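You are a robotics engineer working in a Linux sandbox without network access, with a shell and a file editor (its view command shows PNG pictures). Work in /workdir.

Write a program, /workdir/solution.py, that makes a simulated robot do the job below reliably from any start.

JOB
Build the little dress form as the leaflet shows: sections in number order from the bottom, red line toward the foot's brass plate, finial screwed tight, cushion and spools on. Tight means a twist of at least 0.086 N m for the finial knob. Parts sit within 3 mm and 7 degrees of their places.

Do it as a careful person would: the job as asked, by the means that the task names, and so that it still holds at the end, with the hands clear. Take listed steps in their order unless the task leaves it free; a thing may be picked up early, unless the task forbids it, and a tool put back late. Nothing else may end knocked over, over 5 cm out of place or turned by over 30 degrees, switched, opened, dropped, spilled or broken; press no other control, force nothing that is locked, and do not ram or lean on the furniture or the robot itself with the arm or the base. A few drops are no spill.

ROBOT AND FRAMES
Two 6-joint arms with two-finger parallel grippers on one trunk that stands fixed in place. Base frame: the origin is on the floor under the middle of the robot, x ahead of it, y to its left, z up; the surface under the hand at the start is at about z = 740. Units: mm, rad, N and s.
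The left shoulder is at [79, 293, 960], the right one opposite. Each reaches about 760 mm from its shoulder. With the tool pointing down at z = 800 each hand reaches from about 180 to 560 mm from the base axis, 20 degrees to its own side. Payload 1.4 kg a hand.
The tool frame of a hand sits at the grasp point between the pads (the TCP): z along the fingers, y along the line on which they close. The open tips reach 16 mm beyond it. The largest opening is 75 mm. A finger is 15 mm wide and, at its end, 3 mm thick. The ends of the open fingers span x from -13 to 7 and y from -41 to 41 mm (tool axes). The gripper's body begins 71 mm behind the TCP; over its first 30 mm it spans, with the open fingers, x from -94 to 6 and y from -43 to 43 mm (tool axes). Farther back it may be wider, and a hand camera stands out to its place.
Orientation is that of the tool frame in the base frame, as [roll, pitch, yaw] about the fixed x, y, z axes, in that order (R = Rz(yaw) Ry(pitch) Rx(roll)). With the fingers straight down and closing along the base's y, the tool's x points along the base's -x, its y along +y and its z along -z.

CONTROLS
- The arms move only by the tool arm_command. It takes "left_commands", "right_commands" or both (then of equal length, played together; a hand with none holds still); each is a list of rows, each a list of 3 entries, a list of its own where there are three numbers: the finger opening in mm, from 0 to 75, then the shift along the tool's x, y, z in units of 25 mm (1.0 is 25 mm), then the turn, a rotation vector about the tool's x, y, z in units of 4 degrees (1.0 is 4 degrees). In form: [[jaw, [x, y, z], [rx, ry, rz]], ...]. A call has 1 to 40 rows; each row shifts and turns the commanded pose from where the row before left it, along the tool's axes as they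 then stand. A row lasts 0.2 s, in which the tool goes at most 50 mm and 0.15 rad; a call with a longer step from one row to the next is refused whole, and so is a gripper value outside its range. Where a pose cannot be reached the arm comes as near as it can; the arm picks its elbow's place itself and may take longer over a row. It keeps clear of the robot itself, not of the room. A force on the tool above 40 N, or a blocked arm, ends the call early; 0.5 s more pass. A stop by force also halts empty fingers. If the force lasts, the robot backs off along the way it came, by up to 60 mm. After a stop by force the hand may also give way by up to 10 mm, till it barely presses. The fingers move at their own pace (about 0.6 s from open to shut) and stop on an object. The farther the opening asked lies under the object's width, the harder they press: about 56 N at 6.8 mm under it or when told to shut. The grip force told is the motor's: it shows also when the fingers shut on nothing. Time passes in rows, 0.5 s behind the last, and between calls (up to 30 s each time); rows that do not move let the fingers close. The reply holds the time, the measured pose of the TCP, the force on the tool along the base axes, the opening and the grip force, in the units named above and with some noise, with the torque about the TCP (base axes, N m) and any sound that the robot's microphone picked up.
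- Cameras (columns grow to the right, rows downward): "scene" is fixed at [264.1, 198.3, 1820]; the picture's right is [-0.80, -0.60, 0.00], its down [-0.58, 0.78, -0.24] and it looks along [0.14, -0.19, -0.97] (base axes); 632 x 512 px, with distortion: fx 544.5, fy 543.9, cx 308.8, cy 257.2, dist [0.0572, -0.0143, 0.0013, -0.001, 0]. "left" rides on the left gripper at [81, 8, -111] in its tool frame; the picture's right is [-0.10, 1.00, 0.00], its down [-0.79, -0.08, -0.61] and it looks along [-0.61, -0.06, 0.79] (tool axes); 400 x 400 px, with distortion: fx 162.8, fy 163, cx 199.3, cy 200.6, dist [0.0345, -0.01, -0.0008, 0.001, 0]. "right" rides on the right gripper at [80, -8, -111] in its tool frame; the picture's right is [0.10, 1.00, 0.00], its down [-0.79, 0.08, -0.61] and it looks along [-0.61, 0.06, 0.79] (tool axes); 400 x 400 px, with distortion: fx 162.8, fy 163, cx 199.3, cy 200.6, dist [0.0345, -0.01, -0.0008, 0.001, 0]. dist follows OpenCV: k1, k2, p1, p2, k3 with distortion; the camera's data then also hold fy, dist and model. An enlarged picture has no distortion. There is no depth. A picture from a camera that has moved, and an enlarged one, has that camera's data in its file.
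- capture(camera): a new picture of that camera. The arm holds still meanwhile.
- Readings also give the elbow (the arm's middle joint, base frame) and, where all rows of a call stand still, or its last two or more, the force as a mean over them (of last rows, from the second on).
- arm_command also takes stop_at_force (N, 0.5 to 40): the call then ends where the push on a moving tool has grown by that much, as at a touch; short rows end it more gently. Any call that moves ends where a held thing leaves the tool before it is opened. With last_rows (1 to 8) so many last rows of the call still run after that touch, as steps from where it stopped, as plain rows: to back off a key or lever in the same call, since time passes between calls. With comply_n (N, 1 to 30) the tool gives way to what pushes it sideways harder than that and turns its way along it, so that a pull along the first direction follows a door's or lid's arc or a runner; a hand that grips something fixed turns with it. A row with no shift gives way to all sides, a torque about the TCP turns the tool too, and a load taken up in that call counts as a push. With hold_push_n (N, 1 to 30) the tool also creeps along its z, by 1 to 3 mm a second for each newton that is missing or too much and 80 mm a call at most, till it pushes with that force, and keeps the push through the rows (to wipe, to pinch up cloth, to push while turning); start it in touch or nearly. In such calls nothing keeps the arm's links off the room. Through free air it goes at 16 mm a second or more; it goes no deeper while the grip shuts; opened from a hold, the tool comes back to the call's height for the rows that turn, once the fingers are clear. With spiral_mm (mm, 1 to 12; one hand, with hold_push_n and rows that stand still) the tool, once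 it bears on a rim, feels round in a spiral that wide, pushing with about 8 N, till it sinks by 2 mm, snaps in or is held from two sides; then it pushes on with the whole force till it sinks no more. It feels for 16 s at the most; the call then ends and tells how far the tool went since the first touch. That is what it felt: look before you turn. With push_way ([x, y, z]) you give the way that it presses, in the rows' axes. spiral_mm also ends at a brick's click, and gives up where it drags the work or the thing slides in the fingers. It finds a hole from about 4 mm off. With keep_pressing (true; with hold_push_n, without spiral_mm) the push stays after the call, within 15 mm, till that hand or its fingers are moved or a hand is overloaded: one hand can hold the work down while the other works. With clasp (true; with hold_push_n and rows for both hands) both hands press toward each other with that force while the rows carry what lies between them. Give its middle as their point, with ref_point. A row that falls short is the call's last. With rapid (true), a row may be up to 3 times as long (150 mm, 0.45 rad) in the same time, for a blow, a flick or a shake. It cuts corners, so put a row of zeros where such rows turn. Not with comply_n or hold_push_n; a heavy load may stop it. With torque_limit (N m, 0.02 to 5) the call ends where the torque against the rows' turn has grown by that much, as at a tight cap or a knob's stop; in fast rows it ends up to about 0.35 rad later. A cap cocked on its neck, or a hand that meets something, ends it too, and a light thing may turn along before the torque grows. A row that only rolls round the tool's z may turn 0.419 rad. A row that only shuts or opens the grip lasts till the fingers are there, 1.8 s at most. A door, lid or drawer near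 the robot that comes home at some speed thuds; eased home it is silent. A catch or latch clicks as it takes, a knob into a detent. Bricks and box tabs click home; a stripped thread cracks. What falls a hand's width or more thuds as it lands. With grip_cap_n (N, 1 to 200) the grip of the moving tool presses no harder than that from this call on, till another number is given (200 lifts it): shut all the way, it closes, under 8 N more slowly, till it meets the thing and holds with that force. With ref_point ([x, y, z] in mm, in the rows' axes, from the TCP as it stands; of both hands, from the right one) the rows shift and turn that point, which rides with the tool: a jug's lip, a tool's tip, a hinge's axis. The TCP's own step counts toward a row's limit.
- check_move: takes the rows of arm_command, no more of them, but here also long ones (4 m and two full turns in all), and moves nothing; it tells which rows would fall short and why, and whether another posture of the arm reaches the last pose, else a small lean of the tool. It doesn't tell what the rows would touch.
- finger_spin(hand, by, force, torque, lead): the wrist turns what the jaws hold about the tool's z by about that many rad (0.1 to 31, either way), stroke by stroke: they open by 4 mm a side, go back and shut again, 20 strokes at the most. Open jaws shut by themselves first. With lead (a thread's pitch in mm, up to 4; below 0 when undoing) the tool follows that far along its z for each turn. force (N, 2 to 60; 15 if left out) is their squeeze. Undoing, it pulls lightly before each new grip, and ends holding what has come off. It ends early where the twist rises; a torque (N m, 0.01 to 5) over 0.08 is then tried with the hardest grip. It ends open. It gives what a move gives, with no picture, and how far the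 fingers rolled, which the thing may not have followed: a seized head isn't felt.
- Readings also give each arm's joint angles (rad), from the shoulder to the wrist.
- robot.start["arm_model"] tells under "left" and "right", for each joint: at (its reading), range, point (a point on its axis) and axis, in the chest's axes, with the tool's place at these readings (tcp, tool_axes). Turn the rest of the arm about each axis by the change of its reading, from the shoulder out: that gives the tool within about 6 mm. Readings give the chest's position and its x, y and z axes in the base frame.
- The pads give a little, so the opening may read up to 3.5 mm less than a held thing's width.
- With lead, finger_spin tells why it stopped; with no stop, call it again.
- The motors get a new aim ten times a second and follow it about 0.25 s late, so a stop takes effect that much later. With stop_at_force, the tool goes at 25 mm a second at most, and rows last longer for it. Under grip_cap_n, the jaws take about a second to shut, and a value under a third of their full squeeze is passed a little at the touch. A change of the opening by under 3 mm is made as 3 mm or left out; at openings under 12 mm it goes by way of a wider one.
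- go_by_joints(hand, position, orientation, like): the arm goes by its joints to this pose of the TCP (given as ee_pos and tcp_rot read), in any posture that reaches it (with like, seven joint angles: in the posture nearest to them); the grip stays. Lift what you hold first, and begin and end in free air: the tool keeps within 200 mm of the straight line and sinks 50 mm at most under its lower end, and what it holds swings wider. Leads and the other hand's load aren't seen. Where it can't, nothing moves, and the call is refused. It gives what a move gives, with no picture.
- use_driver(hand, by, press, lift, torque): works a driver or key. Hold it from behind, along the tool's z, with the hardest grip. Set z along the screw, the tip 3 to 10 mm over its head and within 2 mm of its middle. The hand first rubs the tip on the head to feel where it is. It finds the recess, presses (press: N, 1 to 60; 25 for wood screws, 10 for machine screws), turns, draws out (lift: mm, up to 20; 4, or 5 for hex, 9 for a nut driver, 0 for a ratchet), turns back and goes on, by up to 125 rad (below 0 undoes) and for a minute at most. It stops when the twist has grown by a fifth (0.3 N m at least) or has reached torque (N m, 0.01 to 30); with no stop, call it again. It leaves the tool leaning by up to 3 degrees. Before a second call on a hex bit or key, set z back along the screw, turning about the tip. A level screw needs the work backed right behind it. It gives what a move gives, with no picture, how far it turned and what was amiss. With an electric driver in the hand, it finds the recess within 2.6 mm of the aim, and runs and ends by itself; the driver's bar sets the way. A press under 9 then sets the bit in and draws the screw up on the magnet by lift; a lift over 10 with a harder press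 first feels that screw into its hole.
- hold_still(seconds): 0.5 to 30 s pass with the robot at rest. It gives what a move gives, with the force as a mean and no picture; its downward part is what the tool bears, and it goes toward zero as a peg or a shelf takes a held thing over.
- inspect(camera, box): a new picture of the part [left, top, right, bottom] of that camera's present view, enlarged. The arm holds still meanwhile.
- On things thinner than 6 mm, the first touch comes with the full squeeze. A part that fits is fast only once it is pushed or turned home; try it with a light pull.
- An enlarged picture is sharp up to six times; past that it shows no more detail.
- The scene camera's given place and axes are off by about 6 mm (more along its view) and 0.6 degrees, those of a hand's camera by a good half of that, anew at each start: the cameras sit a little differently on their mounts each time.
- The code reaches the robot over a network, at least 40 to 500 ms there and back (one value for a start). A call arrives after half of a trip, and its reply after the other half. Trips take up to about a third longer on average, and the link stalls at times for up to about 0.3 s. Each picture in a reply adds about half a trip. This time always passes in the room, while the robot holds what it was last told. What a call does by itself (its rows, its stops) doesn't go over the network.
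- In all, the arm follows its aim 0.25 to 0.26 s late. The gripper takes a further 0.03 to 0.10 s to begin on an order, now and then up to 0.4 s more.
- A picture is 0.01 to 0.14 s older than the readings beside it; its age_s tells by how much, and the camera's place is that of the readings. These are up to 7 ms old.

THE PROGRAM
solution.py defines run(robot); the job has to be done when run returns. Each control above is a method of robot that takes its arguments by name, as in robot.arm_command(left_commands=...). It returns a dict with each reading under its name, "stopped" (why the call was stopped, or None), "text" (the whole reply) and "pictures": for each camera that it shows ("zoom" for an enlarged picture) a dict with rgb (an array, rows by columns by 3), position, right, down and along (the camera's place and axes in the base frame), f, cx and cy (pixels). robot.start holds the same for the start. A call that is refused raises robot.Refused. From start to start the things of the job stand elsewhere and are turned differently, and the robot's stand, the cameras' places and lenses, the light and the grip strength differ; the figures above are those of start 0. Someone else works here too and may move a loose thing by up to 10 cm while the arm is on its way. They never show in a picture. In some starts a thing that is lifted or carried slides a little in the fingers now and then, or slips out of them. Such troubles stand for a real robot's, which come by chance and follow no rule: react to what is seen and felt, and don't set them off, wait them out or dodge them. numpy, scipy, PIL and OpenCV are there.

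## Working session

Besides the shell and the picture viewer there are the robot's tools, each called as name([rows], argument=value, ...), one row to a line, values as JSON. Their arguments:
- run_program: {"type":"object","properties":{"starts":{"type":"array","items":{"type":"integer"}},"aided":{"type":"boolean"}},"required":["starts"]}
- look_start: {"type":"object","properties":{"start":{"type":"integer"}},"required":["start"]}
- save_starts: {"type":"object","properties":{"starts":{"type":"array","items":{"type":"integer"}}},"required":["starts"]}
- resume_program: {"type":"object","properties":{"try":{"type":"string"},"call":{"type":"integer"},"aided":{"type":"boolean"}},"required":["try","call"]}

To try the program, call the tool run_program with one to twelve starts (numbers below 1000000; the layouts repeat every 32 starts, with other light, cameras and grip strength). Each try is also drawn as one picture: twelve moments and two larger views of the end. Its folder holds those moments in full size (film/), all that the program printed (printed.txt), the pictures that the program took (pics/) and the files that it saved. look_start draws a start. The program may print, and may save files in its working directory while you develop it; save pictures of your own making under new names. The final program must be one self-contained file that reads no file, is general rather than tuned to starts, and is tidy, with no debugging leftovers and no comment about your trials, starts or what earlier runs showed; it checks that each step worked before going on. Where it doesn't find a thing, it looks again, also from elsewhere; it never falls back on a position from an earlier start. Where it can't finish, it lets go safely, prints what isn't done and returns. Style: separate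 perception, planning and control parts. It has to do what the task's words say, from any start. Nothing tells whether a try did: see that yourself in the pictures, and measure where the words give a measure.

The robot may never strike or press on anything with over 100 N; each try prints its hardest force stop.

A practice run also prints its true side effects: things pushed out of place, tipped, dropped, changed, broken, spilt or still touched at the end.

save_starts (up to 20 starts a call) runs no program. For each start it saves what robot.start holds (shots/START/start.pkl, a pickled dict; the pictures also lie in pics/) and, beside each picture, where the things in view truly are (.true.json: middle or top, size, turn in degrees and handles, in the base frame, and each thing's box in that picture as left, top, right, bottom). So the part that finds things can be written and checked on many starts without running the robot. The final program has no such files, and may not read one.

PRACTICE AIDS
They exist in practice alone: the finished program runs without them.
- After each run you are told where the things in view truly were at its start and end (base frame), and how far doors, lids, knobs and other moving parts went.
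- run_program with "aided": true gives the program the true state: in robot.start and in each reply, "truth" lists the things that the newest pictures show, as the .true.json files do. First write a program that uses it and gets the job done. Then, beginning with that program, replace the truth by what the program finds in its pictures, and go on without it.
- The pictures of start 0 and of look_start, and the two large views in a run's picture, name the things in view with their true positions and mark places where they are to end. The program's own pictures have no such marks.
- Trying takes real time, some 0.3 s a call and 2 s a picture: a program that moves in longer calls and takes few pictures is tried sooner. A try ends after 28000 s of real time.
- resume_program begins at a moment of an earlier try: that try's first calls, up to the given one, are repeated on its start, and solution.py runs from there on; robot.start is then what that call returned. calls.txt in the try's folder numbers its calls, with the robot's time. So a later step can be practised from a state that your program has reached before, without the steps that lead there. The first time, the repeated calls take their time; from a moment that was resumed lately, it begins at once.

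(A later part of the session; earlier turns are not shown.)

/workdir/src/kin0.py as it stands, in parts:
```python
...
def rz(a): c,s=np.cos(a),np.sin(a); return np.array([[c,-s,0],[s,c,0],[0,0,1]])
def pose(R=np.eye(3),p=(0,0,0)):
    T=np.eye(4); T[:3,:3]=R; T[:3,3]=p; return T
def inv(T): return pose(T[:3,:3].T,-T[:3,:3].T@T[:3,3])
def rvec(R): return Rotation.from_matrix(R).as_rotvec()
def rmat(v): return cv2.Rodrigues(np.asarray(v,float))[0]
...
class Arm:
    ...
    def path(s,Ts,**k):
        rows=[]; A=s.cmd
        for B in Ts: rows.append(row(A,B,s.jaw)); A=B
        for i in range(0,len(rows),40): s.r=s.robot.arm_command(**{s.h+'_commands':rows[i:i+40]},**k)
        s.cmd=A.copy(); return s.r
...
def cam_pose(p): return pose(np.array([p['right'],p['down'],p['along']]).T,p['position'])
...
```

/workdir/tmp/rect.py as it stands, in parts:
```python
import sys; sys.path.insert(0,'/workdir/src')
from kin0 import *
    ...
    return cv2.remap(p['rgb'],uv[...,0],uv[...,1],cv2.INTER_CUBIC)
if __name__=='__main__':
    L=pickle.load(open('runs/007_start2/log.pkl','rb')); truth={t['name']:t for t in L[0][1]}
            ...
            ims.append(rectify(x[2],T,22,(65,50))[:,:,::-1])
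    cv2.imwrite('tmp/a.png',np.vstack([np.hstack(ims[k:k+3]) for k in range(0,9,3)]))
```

View /workdir/tmp/b.png

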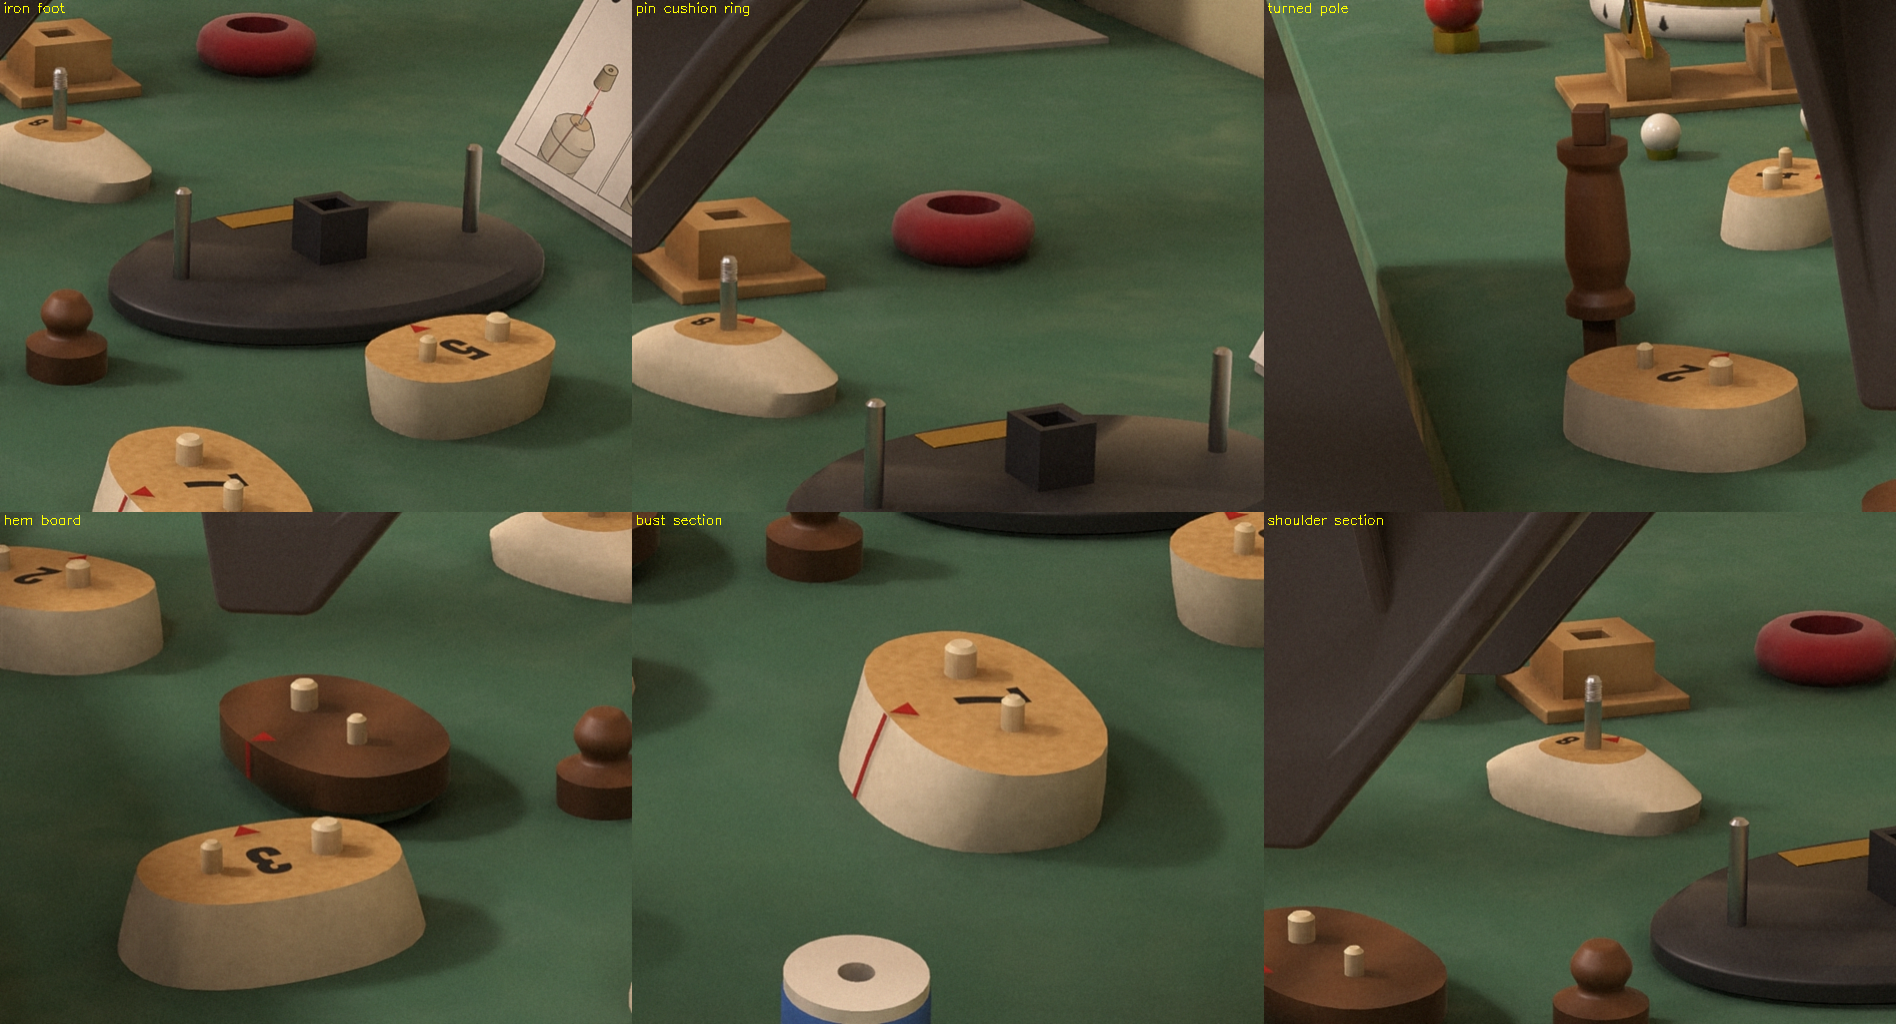

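```bash
cd /workdir; cat > src/vis0.py <<'EOF'
import numpy as np, cv2
from kin0 import *
from scipy.ndimage import gaussian_filter1d
COLOURS={'felt':(60,92,62),'cork':(195,140,75),'linen':(175,160,130),'peg':(215,190,140),'red':(160,35,30),'ink':(40,35,30),
 'wood':(105,60,35),'woodside':(65,38,22),'iron':(52,50,48),'ironside':(28,27,26),'brass':(165,115,25),'steel':(90,90,80),'hole':(45,35,25),
 'velvet':(140,35,40),'velvetin':(70,30,30),'cream':(215,195,165),'blue':(35,65,120),'yellow':(165,130,25),'finger':(30,28,25)}
MAT={k:i for i,k in enumerate(COLOURS)}
LOGC=np.log(np.array(list(COLOURS.values()),float)+12)
def oval(a,front=None,back=None,power=2.,n=32):
    front=a if front is None else front; back=front if back is None else back
    t=np.arange(n)*2*np.pi/n; c,s=np.cos(t),np.sin(t)
    return np.stack([a*np.sign(c)*abs(c)**(2/power),np.where(s<0,front,back)*np.sign(s)*abs(s)**(2/power)],1)
def disc(r,n=24): return oval(r,n=n)
def square(h): return h*np.array([[1.,1],[-1,1],[-1,-1],[1,-1]])
class Mesh:
    def __init__(s): s.V=[]; s.F=[]; s.M=[]; s.E=[]; s.n=0
    def loft(s,rings,at=(0,0),creases=False):
        """rings: (z, outline, material of the band that follows, sharp)"""
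        n=len(rings[0][1]); v0=s.n; f0=len(s.F); K=len(rings)
        for z,o,_,_ in rings: s.V.append(np.column_stack([o+at,np.full(n,z)])); s.n+=n
        s.V.append([[at[0],at[1],rings[-1][0]]]); s.V.append([[at[0],at[1],rings[0][0]]]); s.n+=2
        for k in range(K):
            for i in range(n):
                a=v0+k*n+i; b=v0+k*n+(i+1)%n; m=MAT[rings[k][2]]
                if k<K-1: s.F+=[(a,b,b+n),(a,b+n,a+n)]; s.M+=[m,m]
                else: s.F+=[(a,b,s.n-2)]; s.M+=[m]
        for i in range(n): s.F.append((v0+(i+1)%n,v0+i,s.n-1)); s.M.append(MAT[rings[0][2]])
        top=f0+2*n*(K-1)
        for k in range(K):
            for i in range(n):
                a=v0+k*n+i; b=v0+k*n+(i+1)%n
                up=f0+2*(k*n+i) if k<K-1 else top+i; down=f0+2*((k-1)*n+i)+1 if k else top+n+i
                s.E.append((a,b,up,down,rings[k][3]))
                if k<K-1: s.E.append((a,a+n,f0+2*(k*n+i)+1,f0+2*(k*n+(i-1)%n),int(creases)))
        return s
    def decal(s,pts,mat,z):
        pts=np.array(pts,float); n=len(pts); v0=s.n; f0=len(s.F)
        s.V.append(np.column_stack([pts,np.full(n,z+0.02)])); s.n+=n
        for i in range(1,n-1): s.F.append((v0,v0+i,v0+i+1)); s.M.append(MAT[mat])
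        for i in range(n): s.E.append((v0+i,v0+(i+1)%n,f0,f0,1))
        return s
    def done(s):
        s.V=np.vstack(s.V); s.F=np.array(s.F); s.M=np.array(s.M); s.E=np.array(s.E)
        t=s.V[s.F]; s.N=np.cross(t[:,1]-t[:,0],t[:,2]-t[:,0]); s.N/=np.linalg.norm(s.N,axis=1,keepdims=True)+1e-12
        return s
class View:
    def __init__(s,p):
        s.p=p; s.rgb=p['rgb']; s.img=s.rgb.astype(np.float32); s.f=np.array([p['f'],p.get('fy',p['f'])]); s.c=np.array([p['cx'],p['cy']]); s.k=p.get('dist'); s.C=cam_pose(p)
    def project(s,X):
        x=X[:,:2]/np.maximum(X[:,2:],1)
        if s.k is not None:
            r2=np.minimum((x**2).sum(1,keepdims=True),4); k=s.k; xy=x[:,:1]*x[:,1:]
            x=x*(1+k[0]*r2+k[1]*r2**2)+2*xy*k[2:4]+(r2+2*x**2)*k[3:1:-1]
        return x*s.f+s.c
    def sample(s,uv): return cv2.remap(s.img,uv[...,0].astype(np.float32),uv[...,1].astype(np.float32),cv2.INTER_LINEAR,borderMode=cv2.BORDER_REPLICATE)
def move(T,X): return X@T[:3,:3].T+T[:3,3]
def cast(rays,scene):
    """rays: n x 2 normalised image points; scene: (mesh, pose in camera). -> depth, material"""
    depth=np.full(len(rays),np.inf); mat=np.full(len(rays),-1); r=np.column_stack([rays,np.ones(len(rays))])
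    for m,T in scene:
        V=move(T,m.V)
        if V[:,2].min()<5: continue
        x=V[:,:2]/V[:,2:]; near=np.flatnonzero(((rays>x.min(0))&(rays<x.max(0))).all(1))
        if not len(near): continue
        N=m.N@T[:3,:3].T; t=V[m.F]; d=(N*t[:,0]).sum(1); k=np.flatnonzero(d<0); t=t[k]; rn=r[near]
        ok=np.ones((len(near),len(k)),bool)
        for i in range(3): ok&=rn@np.cross(t[:,i],t[:,(i+1)%3]).T<=0
        z=np.where(ok,d[k]/np.minimum(rn@N[k].T,-1e-9),np.inf); j=z.argmin(1); z=z[np.arange(len(near)),j]
        b=z<depth[near]; depth[near[b]]=z[b]; mat[near[b]]=m.M[k[j[b]]]
    return depth,mat
def edge_samples(view,m,T,others=(),step=5.):
    V=move(T,m.V); N=m.N@T[:3,:3].T; face=(N*V[m.F[:,0]]).sum(1)<0
    E=m.E; fa,fb=face[E[:,2]],face[E[:,3]]
    E=E[((fa!=fb)&(E[:,4]>=0))|(fa&fb&(E[:,4]>0))]
    uv=view.project(V); ln=np.linalg.norm(uv[E[:,1]]-uv[E[:,0]],axis=1); cum=np.concatenate([[0],np.cumsum(ln)])
    at=np.arange(step/2,cum[-1],max(step,cum[-1]/600)); e=np.searchsorted(cum,at)-1; t=((at-cum[e])/ln[e])[:,None]; a,b=E[e,0],E[e,1]
    P=V[a]*(1-t)+V[b]*t; u=view.project(P); tan=(uv[b]-uv[a])/ln[e,None]; n=tan[:,::-1]*[1,-1]
    h,w=view.rgb.shape[:2]; ok=(u>3).all(1)&(u<[w-4,h-4]).all(1)&(P[:,2]>10)
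    a,b,t,P,u,n=a[ok],b[ok],t[ok],P[ok],u[ok],n[ok]
    x=P[:,:2]/P[:,2:]; d=n*np.maximum(0.3/P[:,2:],1.0/view.f[0]); k=len(P)
    z,mat=cast(np.vstack([x-d,x+d,x]),[(m,T),*others])
    ok=(z[2*k:]>P[:,2]-1.0)
    return dict(a=a[ok],b=b[ok],t=t[ok],u=u[ok],n=n[ok],m0=mat[:k][ok],m1=mat[k:2*k][ok],gap=abs(np.minimum(z[:k],1e4)-np.minimum(z[k:2*k],1e4))[ok])
def find_edges(view,S,reach,back='felt'):
    u,n=S['u'],S['n']; offs=np.arange(-reach-3,reach+3.01,0.5); tan=n[:,::-1]*[1,-1]
    line=u[:,None]+n[:,None]*offs[:,None]
    prof=sum(view.sample(line+tan[:,None]*k) for k in(-1.5,0,1.5))/3
    g=gaussian_filter1d(np.log(prof+12),1.6,axis=1,order=1)*2
    m0,m1=[np.where(S[k]<0,MAT[back or 'felt'],S[k]) for k in('m0','m1')]
    split=lambda c:(c.mean(-1),c-c.mean(-1,keepdims=True))
    el,ec=split(LOGC[m1]-LOGC[m0]); gl,gc=split(g)
    size=np.linalg.norm(ec,axis=1); wc=np.clip(size/0.15,0,1)*2.5; wl=np.clip(el/0.5,-1,1)
    score=(gc*(ec/(size[:,None]+1e-6))[:,None]).sum(2)*wc[:,None]+gl*wl[:,None]*0.7+0.3*abs(gl)
    if back is None:
        free=(S['m0']<0)|(S['m1']<0); score[free]=(2.0*np.linalg.norm(gc,axis=2)+abs(gl))[free]
    i=(score*np.exp(-0.5*(offs/reach)**2)*(abs(offs)<=reach)).argmax(1); r=np.arange(len(u))
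    i=np.clip(i,4,len(offs)-5); strength=score[r,i]
    graw=gaussian_filter1d(prof,1.6,axis=1,order=1); dirn=graw[r,i]; along=(graw*dirn[:,None]).sum(2)
    win=i[:,None]+np.arange(-3,4); j=win[r,along[r[:,None],win].argmax(1)]
    y0,y1,y2=along[r,j-1],along[r,j],along[r,j+1]
    off=offs[j]+0.5*np.clip(0.5*(y0-y2)/np.minimum(y0-2*y1+y2,-1e-9),-1,1)
    good=np.clip((strength-0.025)/0.06,0,1)*(abs(j-i)<3)
    return off,good
def pose_jac(view,P,n):
    """d(normal offset in px)/d(point in camera frame)"""
    nf=n*view.f; return np.column_stack([nf/P[:,2:],-(nf*P[:,:2]).sum(1)/P[:,2]**2])
def draw(view,S,off=None,good=None,img=None,k=1):
    img=cv2.resize(view.rgb[:,:,::-1],None,fx=k,fy=k,interpolation=cv2.INTER_CUBIC) if img is None else img
    for i,u in enumerate(S['u']):
        c=(255,255,0) if off is None else (0,255,0) if good[i]>0.3 and abs(off[i])<1 else (0,0,255) if good[i]>0.3 else (255,0,255)
        cv2.circle(img,tuple(np.round(((u+.5)*k-.5)*8).astype(int)),6,c,-1,cv2.LINE_AA,3)
    return img
EOF
cat > src/models0.py <<'EOF'
from vis0 import *
P0=dict(h=21.,pegh=8.,pegx=16.,r1=4.3,r2=3.2,ch=1.1,tw=3.8,tl=6.5,tg=0.7,pw=2.35)
R=[(43,28,28),(43.3,29,29),(40.6,27,27.5),(34.6,24,24),(30.6,20.5,21),(33.8,25,21.7),(37.6,32.5,25),(40.7,27,22.7)]
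for i,r in enumerate(R):
    for k,v in zip('afb',r): P0[f'{k}{i}']=v
for i in range(1,8):
    for k,j in zip('afb',range(3)): P0[f'm{k}{i}']=(R[i-1][j]+R[i][j])/2
P0.update(bh=18.,bz=8.,bi=8.,ba=43.,bf=28.,bb=28.)
P0.update(s1z=7.,s1a=43.,s1f=24.,s1b=22.,s2z=14.,s2a=33.,s2f=20.,s2b=20.,s3z=21.,s3a=18.7,s3f=16.,s3b=16.5,studr=3.,studz=47.)
P0.update(nr0=15.5,nr1=12.5,nh=18.,nhole=3.5, sr=14.5,sh=32.,sf=2.5,st=14.,shole=3.6)
P0.update(fr=14.,fz=10.,fr2=6.,fz2=13.5,fbz=20.,fbr=8.)
P0.update(cr=29.,ch_=20.,chole=15.,cflat=21.)
P0.update(fa=87.,fb=58.,fe=7.,ft=10.,fi=4.,so=10.,si=6.5,sz=28.,pinx=66.,pinr=3.,pinz=46.,plx=20.,ply0=-48.,ply1=-36.)
P0.update(pt0=6.,pz0=16.,pz1=21.,pc0=12.,pn0z=27.,pn0r=8.5,pbz=38.,pbr=11.5,pn1z=70.,pn1r=8.5,pz2=76.,pz3=81.,pc1=12.,pt1=6.,ptop=93.)
def ring(p,i,pre=''): return oval(p[f'{pre}a{i}'],p[f'{pre}f{i}'],p[f'{pre}b{i}'],p['pw'])
def pegs(m,p,z,front):
    for x,r in((-p['pegx'],p['r1']),(p['pegx'],p['r2'])):
        m.loft([(z,disc(r,12),'linen',0),(z+p['pegh']-p['ch'],disc(r,12),'peg',0),(z+p['pegh'],disc(r-p['ch'],12),'peg',0)],(x,0))
    return mark(m,p,z,front)
def mark(m,p,z,front):
    y=-front+p['tg']; return m.decal([(0,y),(p['tw'],y+p['tl']),(-p['tw'],y+p['tl'])],'red',z)
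def build(name,p):
    m=Mesh()
    if name in '1234567':
        i=int(name); m.loft([(0,ring(p,i-1),'linen',1),(p['h']/2,ring(p,i,'m'),'linen',0),(p['h'],ring(p,i),'cork',1)]); pegs(m,p,p['h'],p[f'f{i}'])
    elif name=='board':
        o=lambda d:oval(p['ba']-d,p['bf']-d,p['bb']-d,p['pw'])
        m.loft([(0,o(p['bi']),'woodside',1),(p['bz'],o(0),'woodside',0),(p['bh'],o(0),'wood',1)]); pegs(m,p,p['bh'],p['bf'])
    elif name=='8':
        o=lambda k:(p[f's{k}z'],oval(p[f's{k}a'],p[f's{k}f'],p[f's{k}b'],p['pw']))
        m.loft([(0,ring(p,7),'linen',1),(*o(1),'linen',0),(*o(2),'linen',0),(*o(3),'cork',1)]); mark(m,p,p['s3z'],p['s3f'])
        m.loft([(p['s3z'],disc(p['studr'],12),'steel',0),(p['studz']-1,disc(p['studr'],12),'steel',0),(p['studz'],disc(p['studr']-1,12),'steel',0)])
    elif name=='neck':
        m.loft([(0,disc(p['nr0']),'linen',1),(p['nh'],disc(p['nr1']),'cream',1),(p['nh'],disc(p['nhole']),'hole',1),(1,disc(p['nhole']),'hole',0)])
    elif name in('blue','yellow'):
        r,h,f,t=p['sr'],p['sh'],p['sf'],p['st']
        m.loft([(0,disc(r),'linen',1),(f,disc(r),'linen',1),(f,disc(t),name,0),(h-f,disc(t),'linen',0),(h-f,disc(r),'linen',1),(h,disc(r),'cream',1),(h,disc(p['shole']),'hole',1),(1,disc(p['shole']),'hole',0)])
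    elif name=='finial':
        ball=[(p['fbz']+p['fbr']*np.sin(a),disc(p['fbr']*np.cos(a)),'wood',0) for a in np.radians([-40,-15,10,35,58,80])]
        m.loft([(0,disc(p['fr']),'woodside',1),(p['fz'],disc(p['fr']),'wood',1),(p['fz2'],disc(p['fr2']),'wood',0)]+ball)
    elif name=='cushion':
        h=p['ch_']/2; rs=[(h+h*np.sin(a),disc(p['cflat']+(p['cr']-p['cflat'])*np.cos(a)),'velvet',0) for a in np.radians([-90,-55,-25,0,25,55,90])]
        m.loft(rs+[(2*h,disc(p['chole']),'velvetin',1),(0.1,disc(p['chole']),'hole',0)])
    elif name=='foot':
        o=lambda d:oval(p['fa']-d,p['fb']-d,n=48)
        m.loft([(0,o(0),'ironside',1),(p['fe'],o(0),'iron',0),(p['ft'],o(p['fi']),'iron',0)])
        m.loft([(p['ft'],square(p['so']),'ironside',1),(p['sz'],square(p['so']),'iron',1),(p['sz'],square(p['si']),'ironside',1),(p['ft']+1,square(p['si']),'ironside',0)])
        for x in(-p['pinx'],p['pinx']): m.loft([(p['ft'],disc(p['pinr'],12),'steel',0),(p['pinz']-1.5,disc(p['pinr'],12),'cream',0),(p['pinz'],disc(p['pinr']-1.5,12),'cream',0)],(x,0))
        m.decal([(-p['plx'],p['ply0']),(p['plx'],p['ply0']),(p['plx'],p['ply1']),(-p['plx'],p['ply1'])],'brass',p['ft']+p.get('plz',0.5))
    elif name=='pole':
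        m.loft([(0,square(p['pt0']),'woodside',1),(p['pz0'],square(p['pt0']),'wood',0)])
        m.loft([(p['pz0'],disc(p['pc0']),'woodside',1),(p['pz1'],disc(p['pc0']),'wood',0),(p['pn0z'],disc(p['pn0r']),'woodside',0),(p['pbz'],disc(p['pbr']),'woodside',0),(p['pn1z'],disc(p['pn1r']),'woodside',0),(p['pz2'],disc(p['pc1']),'woodside',0),(p['pz3'],disc(p['pc1']),'wood',1)])
        m.loft([(p['pz3'],square(p['pt1']),'woodside',1),(p['ptop'],square(p['pt1']),'wood',1)])
    return m.done()
NAMES={'iron foot':'foot','pin cushion ring':'cushion','turned pole':'pole','hem board':'board','hem section':'1','hip section':'2','seat section':'3','belly section':'4','waist section':'5','rib section':'6','bust section':'7','shoulder section':'8','neck piece':'neck','finial knob':'finial'}
ALL=list(NAMES.values())+['blue','yellow']
def truth_poses(truth,meshes):
    out={}; sp=['blue','yellow']
    for t in truth:
        n=NAMES.get(t['name']) or (sp.pop(0) if 'spool' in t['name'] else None)
        if n is None: continue
        V=meshes[n].V; c=(V.min(0)+V.max(0))/2; R=rz(np.radians(t['yaw']))
        out[n]=pose(R,np.array([*t['centre'][:2],t['foot_top_z'][0]])-R@[c[0],c[1],0])
    return out
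EOF
cat > tmp/init_views.py <<'EOF'
import sys; sys.path.insert(0,'/workdir/src')
from models0 import *
np.set_printoptions(precision=2,suppress=True,linewidth=170)
meshes={n:build(n,P0) for n in ALL}
def nongreen(rgb):
    f=cv2.GaussianBlur(rgb.astype(np.float32),(0,0),0.8)+6; return (f[...,1]<1.12*f[...,0]).astype(np.float32)
def coarse(view,C,parts,R):
    mask=np.zeros(view.rgb.shape[:2],np.float32); ring=mask.copy()
    for n,T in parts.items():
        X=move(inv(C)@T,meshes[n].V)
        if X[:,2].min()<30 or abs(X[:,:2]/X[:,2:]).max()>1.3: continue
        cv2.fillConvexPoly(mask,cv2.convexHull(view.project(X).astype(np.int32)),1)
    ring=cv2.dilate(mask,np.ones((7,7)))-mask; tm=mask*ring.sum()/mask.sum()-ring
    ng=cv2.copyMakeBorder(nongreen(view.rgb),R,R,R,R,cv2.BORDER_CONSTANT,value=0.5)
    s=cv2.matchTemplate(ng,tm.astype(np.float32),cv2.TM_CCORR); y,x=np.unravel_index(s.argmax(),s.shape)
    return C@pose(rmat([(y-R)/view.f[0]*0.85,-(x-R)/view.f[0]*0.85,0]))
def fit_cam(views,C,parts,reaches,C0,sig=(15,0.06)):
    for reach in reaches:
        A=np.diag([1/sig[0]**2]*3+[1/sig[1]**2]*3); D=inv(C0)@C; b=-A@np.r_[D[:3,3],rvec(D[:3,:3])]; Js=[];os=[];ws=[]
        for v in views:
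            sc={n:(meshes[n],inv(C)@T) for n,T in parts.items()}
            for n,(m,T) in sc.items():
                c=T[:3,3]
                if c[2]<40 or abs(c[:2]/c[2]).max()>1.3: continue
                u=v.project(c[None])[0]
                if u.min()<-40 or u[0]>v.rgb.shape[1]+40 or u[1]>v.rgb.shape[0]+40: continue
                S=edge_samples(v,m,T,step=4 if v.k is not None else 7)
                if len(S['u'])<5: continue
                off,good=find_edges(v,S,reach); P=move(T,m.V[S['a']]*(1-S['t'])+m.V[S['b']]*S['t']); G=pose_jac(v,P,S['n'])
                Js.append(np.hstack([-G,-np.cross(P,G)])); os.append(off); ws.append(good)
        if not Js: return C,0
        J=np.vstack(Js); o=np.concatenate(os); w0=np.concatenate(ws); x=np.zeros(6)
        for it in range(5):
            w=w0/(1+((o-J@x)/(reach/(2+it/2)))**2); x=np.linalg.solve(A+J.T@(J*w[:,None]),b+J.T@(w*o))
        C=C@pose(rmat(x[3:]),x[:3])
    return C,((abs(o-J@x)<1)&(w0>.3)).mean()
if __name__=='__main__':
  out={}
  for st in(0,2,6,9):
    L=pickle.load(open(f'runs/007_start{st}/log.pkl','rb')); parts=truth_poses(L[0][1],meshes)
    sc=View(L[1][2]); C=coarse(sc,sc.C,parts,20); C,q=fit_cam([sc],C,parts,[5,4,3,2],sc.C)
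    zs=[View(x[2]) for x in L if x[0]=='szoom']
    C,q=fit_cam(zs,C,parts,[10,6,4],sc.C); print(st,'scene',q,(inv(sc.C)@C)[:3,3],np.degrees(rvec((inv(sc.C)@C)[:3,:3])))
    cams=[('scene',None,C,[z.p for z in zs],q)]
    for x in L:
        if x[0]!='hand': continue
        f,z=View(x[5]),View(x[6]); C=coarse(f,f.C,parts,22); C,q0=fit_cam([f],C,parts,[8,6,5,4,3,2],f.C); C,q=fit_cam([f,z],C,parts,[8,5,3],f.C)
        cams.append((x[1],(x[3],x[4],x[2]),C,[f.p,z.p],q))
    print(np.array([c[4] for c in cams]))
    out[st]=(L[0][1],parts,cams)
  pickle.dump(out,open('tmp/views.pkl','wb'))
EOF
export OPENBLAS_NUM_THREADS=1; time python3 tmp/init_views.py
```

```text
0 scene 0.3920056100981767 [4.61 0.83 2.75] [-0.22 -0.42 -0.09]
[0.39 0.71 0.69 0.74 0.65 0.57 0.65 0.55 0.51 0.46 0.66 0.72 0.68 0.58 0.58 0.62 0.61 0.61 0.54 0.63 0.79 0.64 0.66 0.65 0.65 0.75 0.7  0.61 0.59 0.66 0.53 0.7  0.54
 0.69 0.56 0.79 0.73 0.63 0.57 0.56 0.6  0.67 0.65 0.63 0.61 0.65 0.56 0.7  0.6  0.65 0.54 0.68 0.76 0.7  0.73]
2 scene 0.40544915025627193 [-12.87  -5.83  -8.72] [0.22 0.44 0.88]
[0.41 0.69 0.64 0.67 0.73 0.66 0.65 0.54 0.55 0.44 0.65 0.75 0.63 0.74 0.7  0.67 0.64 0.62 0.57 0.66 0.62 0.6  0.67 0.6  0.49 0.62 0.64 0.66 0.67 0.64 0.64 0.65 0.71
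 0.7  0.54 0.6  0.65 0.66 0.53 0.64 0.58 0.7  0.49 0.51 0.54 0.55 0.53 0.72 0.61 0.61 0.65 0.69 0.63 0.61 0.66 0.66]
6 scene 0.23350846468184472 [ 8.86  2.61 -6.24] [-0.11 -0.11  0.01]
[0.23 0.65 0.72 0.73 0.55 0.65 0.69 0.57 0.48 0.53 0.62 0.72 0.7  0.68 0.58 0.55 0.59 0.59 0.5  0.56 0.39 0.68 0.62 0.62 0.64 0.18 0.68 0.65 0.7  0.66 0.72 0.63 0.68
 0.66 0.62 0.66 0.57 0.62 0.63 0.56 0.62 0.75 0.59 0.58 0.62 0.58 0.71 0.64 0.61 0.64 0.62 0.62 0.6  0.58 0.69 0.81 0.78 0.63]
9 scene 0.3723973825104105 [-0.66  8.55  0.61] [-0.12 -0.21  0.39]
[0.37 0.65 0.7  0.67 0.77 0.76 0.79 0.44 0.49 0.49 0.7  0.72 0.72 0.56 0.58 0.65 0.7  0.61 0.64 0.6  0.59 0.72 0.64 0.58 0.57 0.68 0.76 0.69 0.63 0.62 0.63 0.69 0.69
 0.74 0.6  0.66 0.62 0.62 0.71 0.62 0.61 0.58 0.59 0.67 0.69 0.56 0.55 0.5  0.58 0.59 0.59 0.63 0.68 0.62 0.62 0.7  0.64 0.74 0.2  0.34 0.61 0.68 0.74 0.63]
real	0m26.219s
user	0m25.169s
sys	0m0.952s
```

```bash
cd /workdir; cat > tmp/bundle.py <<'EOF'
import sys; sys.path.insert(0,'/workdir/src')
from models0 import *
import models0, os, json
np.set_printoptions(precision=2,suppress=True,linewidth=170)
data=pickle.load(open(sys.argv[1],'rb')); p=dict(P0)
if os.path.exists('tmp/params.json'): p.update({k:v for k,v in json.load(open('tmp/params.json')).items() if k in p})
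keys=list(p); K=len(keys)
data={st:(t,dict(parts),[list(c) for c in cams]) for st,(t,parts,cams) in data.items()}
views={(st,i):[View(q) for q in c[3]] for st,(t,parts,cams) in data.items() for i,c in enumerate(cams) if c[4]>0.35 or i==0}
pid={}; n=K
for st in data:
    for nm in ALL: pid[st,nm]=n; n+=3
for k in views: pid[k]=n; n+=6
for reach in eval(sys.argv[2]):
    meshes={nm:build(nm,p) for nm in ALL}; dV={}
    for nm in ALL:
        ks=[];ds=[]
        for j,k in enumerate(keys):
            d=(build(nm,{**p,k:p[k]+1e-3}).V-meshes[nm].V)/1e-3
            if abs(d).max()>0: ks.append(j); ds.append(d)
        dV[nm]=(ks,np.array(ds))
    blocks=[]
    for (st,i),vs in views.items():
        C=data[st][2][i][2]; parts=data[st][1]
        for v in vs:
            sc={nm:(meshes[nm],inv(C)@T) for nm,T in parts.items()}
            for nm,(m,T) in sc.items():
                c=T[:3,3]
                if c[2]<40 or abs(c[:2]/c[2]).max()>1.2: continue
                u=v.project(c[None])[0]
                if u.min()<0 or u[0]>v.rgb.shape[1] or u[1]>v.rgb.shape[0]: continue
                mmpx=c[2]/v.f[0]
                S=edge_samples(v,m,T,[sc[o] for o in sc if o!=nm and sc[o][1][2,3]<c[2]+60],step=4)
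                if len(S['u'])<5: continue
                off,good=find_edges(v,S,reach if mmpx<0.7 else 2); Q=m.V[S['a']]*(1-S['t'])+m.V[S['b']]*S['t']; P=move(T,Q); G=pose_jac(v,P,S['n']); Gl=G@T[:3,:3]
                ks,ds=dV[nm]; Jm=((ds[:,S['a']]*(1-S['t'])+ds[:,S['b']]*S['t'])*Gl).sum(2).T*(mmpx<0.55)
                J=np.hstack([Jm,Gl[:,:2],np.cross(Q,Gl)[:,2:],-G,-np.cross(P,G)])
                idx=np.r_[ks,pid[st,nm]+np.arange(3),pid[st,i]+np.arange(6)].astype(int)
                blocks.append((idx,J,off,good*(1 if mmpx<0.55 else 0.3),nm,mmpx))
    x=np.zeros(n)
    for it in range(4):
        A=np.zeros((n,n)); b=np.zeros(n)
        for j,k in enumerate(keys): w=1/(0.1 if k=='pw' else 1)**2; A[j,j]+=w*3; b[j]+=w*0.3*(P0[k]-p[k])
        for st in data:
            tp=truth_poses(data[st][0],meshes)
            for nm in ALL:
                D=inv(data[st][1][nm])@tp[nm]; j=pid[st,nm]+np.arange(3); w=np.array([1/.3**2,1/.3**2,1/0.006**2])*5
                A[j,j]+=w; b[j]+=w*[D[0,3],D[1,3],rvec(D[:3,:3])[2]]
        for k in views: j=pid[k]+np.arange(6); A[j,j]+=[1e-2]*3+[100]*3
        for idx,J,o,g,_,_ in blocks:
            w=g/(1+((o-J@x[idx])/(max(reach/(2+it),0.5)))**2); A[np.ix_(idx,idx)]+=J.T@(J*w[:,None]); b[idx]+=J.T@(w*o)
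        x=np.linalg.solve(A,b)
    for j,k in enumerate(keys): p[k]+=x[j]
    for st in data:
        for nm in ALL: d=x[pid[st,nm]:][:3]; data[st][1][nm]=data[st][1][nm]@pose(rz(d[2]),[d[0],d[1],0])
    for st,i in views: d=x[pid[st,i]:][:6]; c=data[st][2][i]; c[2]=c[2]@pose(rmat(d[3:]),d[:3])
    med={nm:np.median(np.concatenate([abs(o-J@x[idx])[g>.3] for idx,J,o,g,k,mm in blocks if k==nm and mm<.55])) for nm in ALL}
    print(reach,' '.join(f'{k}:{v:.2f}' for k,v in med.items()))
print(' '.join(f'{k}={v:.2f}' for k,v in p.items()))
json.dump(p,open('tmp/params.json','w')); pickle.dump(data,open('tmp/views2.pkl','wb'))
EOF
export OPENBLAS_NUM_THREADS=1; time python3 tmp/bundle.py tmp/views.pkl "[9,8,6,5,4,3,3]"
cat > tmp/showfit.py <<'EOF'
import sys; sys.path.insert(0,'/workdir/src')
from models0 import *
import json
p={**P0,**json.load(open('tmp/params.json'))}; data=pickle.load(open('tmp/views2.pkl','rb')); ims=[]
for nm in sys.argv[1].split(','):
    m=build(nm,p); cand=[]
    for st,(t,parts,cams) in data.items():
        for c in cams:
            if c[4]<.35 and c[0]!='scene': continue
            for q in c[3]:
                if 'dist' in q: continue
                T=inv(c[2])@parts[nm]; X=move(T,m.V)
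                if X[:,2].min()<30: continue
                u=X[:,:2]/X[:,2:]*q['f']+[q['cx'],q['cy']]
                if u.min()>0 and (u.max(0)<q['rgb'].shape[1::-1]).all() and T[2,3]/q['f']<0.6: cand.append((abs(T[:3,2]@T[:3,3])/np.linalg.norm(T[:3,3]),q,T,u))
    cand.sort(key=lambda c:c[0])
    for k in np.linspace(0,len(cand)*.7,int(sys.argv[2])).astype(int):
        _,q,T,u=cand[k]; v=View(q); S=edge_samples(v,m,T,step=4); off,g=find_edges(v,S,3); im=draw(v,S,off,g,k=3)
        c=(u.min(0)+u.max(0))*1.5; w=int((u.max(0)-u.min(0)).max()*3*1.1); im=cv2.getRectSubPix(im,(w,w),tuple(c)); ims.append(cv2.resize(im,(470,470),interpolation=cv2.INTER_AREA))
while len(ims)%4: ims.append(ims[0]*0)
cv2.imwrite('tmp/a.png',np.vstack([np.hstack(ims[k:k+4]) for k in range(0,len(ims),4)]))
EOF
python3 tmp/showfit.py board,8,pole,finial,foot,6 2
```

```text
9 foot:0.75 cushion:0.58 pole:0.39 board:0.27 1:0.24 2:0.22 3:0.21 4:0.19 5:0.21 6:0.21 7:0.20 8:0.20 neck:0.15 finial:0.22 blue:0.31 yellow:0.44
8 foot:0.61 cushion:0.57 pole:0.35 board:0.24 1:0.17 2:0.18 3:0.17 4:0.15 5:0.19 6:0.18 7:0.16 8:0.16 neck:0.14 finial:0.21 blue:0.25 yellow:0.28
6 foot:0.56 cushion:0.55 pole:0.33 board:0.22 1:0.16 2:0.17 3:0.16 4:0.14 5:0.18 6:0.17 7:0.15 8:0.15 neck:0.13 finial:0.21 blue:0.22 yellow:0.23
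5 foot:0.52 cushion:0.54 pole:0.31 board:0.21 1:0.16 2:0.17 3:0.16 4:0.14 5:0.17 6:0.16 7:0.15 8:0.15 neck:0.13 finial:0.20 blue:0.21 yellow:0.21
4 foot:0.50 cushion:0.53 pole:0.29 board:0.20 1:0.16 2:0.16 3:0.15 4:0.14 5:0.16 6:0.16 7:0.15 8:0.14 neck:0.12 finial:0.20 blue:0.20 yellow:0.20
3 foot:0.47 cushion:0.50 pole:0.28 board:0.19 1:0.16 2:0.16 3:0.15 4:0.13 5:0.15 6:0.16 7:0.14 8:0.14 neck:0.12 finial:0.19 blue:0.20 yellow:0.19
3 foot:0.47 cushion:0.50 pole:0.28 board:0.19 1:0.16 2:0.16 3:0.15 4:0.13 5:0.15 6:0.16 7:0.14 8:0.14 neck:0.12 finial:0.19 blue:0.20 yellow:0.19
h=21.06 pegh=8.15 pegx=16.00 r1=4.04 r2=2.79 ch=1.44 tw=3.95 tl=6.40 tg=0.71 pw=2.37 a0=43.13 f0=27.12 b0=29.12 a1=43.66 f1=27.12 b1=31.17 a2=41.14 f2=26.13 b2=29.11 a3=35.12 f3=24.13 b3=24.11 a4=31.09 f4=22.12 b4=20.08 a5=34.14 f5=25.11 b5=22.17 a6=38.14 f6=34.14 b6=24.14 a7=41.17 f7=26.04 b7=24.14 ma1=43.82 mf1=27.48 mb1=30.48 ma2=42.75 mf2=26.91 mb2=30.46 ma3=38.50 mf3=25.44 mb3=26.91 ma4=33.48 mf4=23.39 mb4=22.38 ma5=33.03 mf5=23.88 mb5=21.48 ma6=36.45 mf6=30.03 mb6=23.64 ma7=39.99 mf7=30.48 mb7=24.62 bh=18.00 bz=7.06 bi=6.02 ba=43.11 bf=27.06 bb=29.14 s1z=8.99 s1a=43.66 s1f=22.51 s1b=23.20 s2z=14.29 s2a=35.59 s2f=19.85 s2b=21.04 s3z=21.08 s3a=19.00 s3f=16.05 s3b=17.10 studr=2.95 studz=46.86 nr0=15.57 nr1=13.12 nh=18.08 nhole=3.58 sr=14.64 sh=32.00 sf=3.12 st=14.81 shole=3.70 fr=14.06 fz=9.94 fr2=6.34 fz2=13.40 fbz=19.98 fbr=9.02 cr=28.91 ch_=20.05 chole=14.84 cflat=21.05 fa=86.67 fb=57.68 fe=8.27 ft=12.07 fi=4.68 so=10.03 si=6.12 sz=31.80 pinx=62.59 pinr=2.61 pinz=46.42 plx=19.99 ply0=-50.18 ply1=-37.09 pt0=5.69 pz0=17.76 pz1=22.74 pc0=12.40 pn0z=26.44 pn0r=8.96 pbz=38.15 pbr=11.74 pn1z=71.17 pn1r=9.82 pz2=75.53 pz3=79.93 pc1=12.54 pt1=5.74 ptop=92.65
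real	0m41.926s
user	0m40.201s
sys	0m1.704s
```

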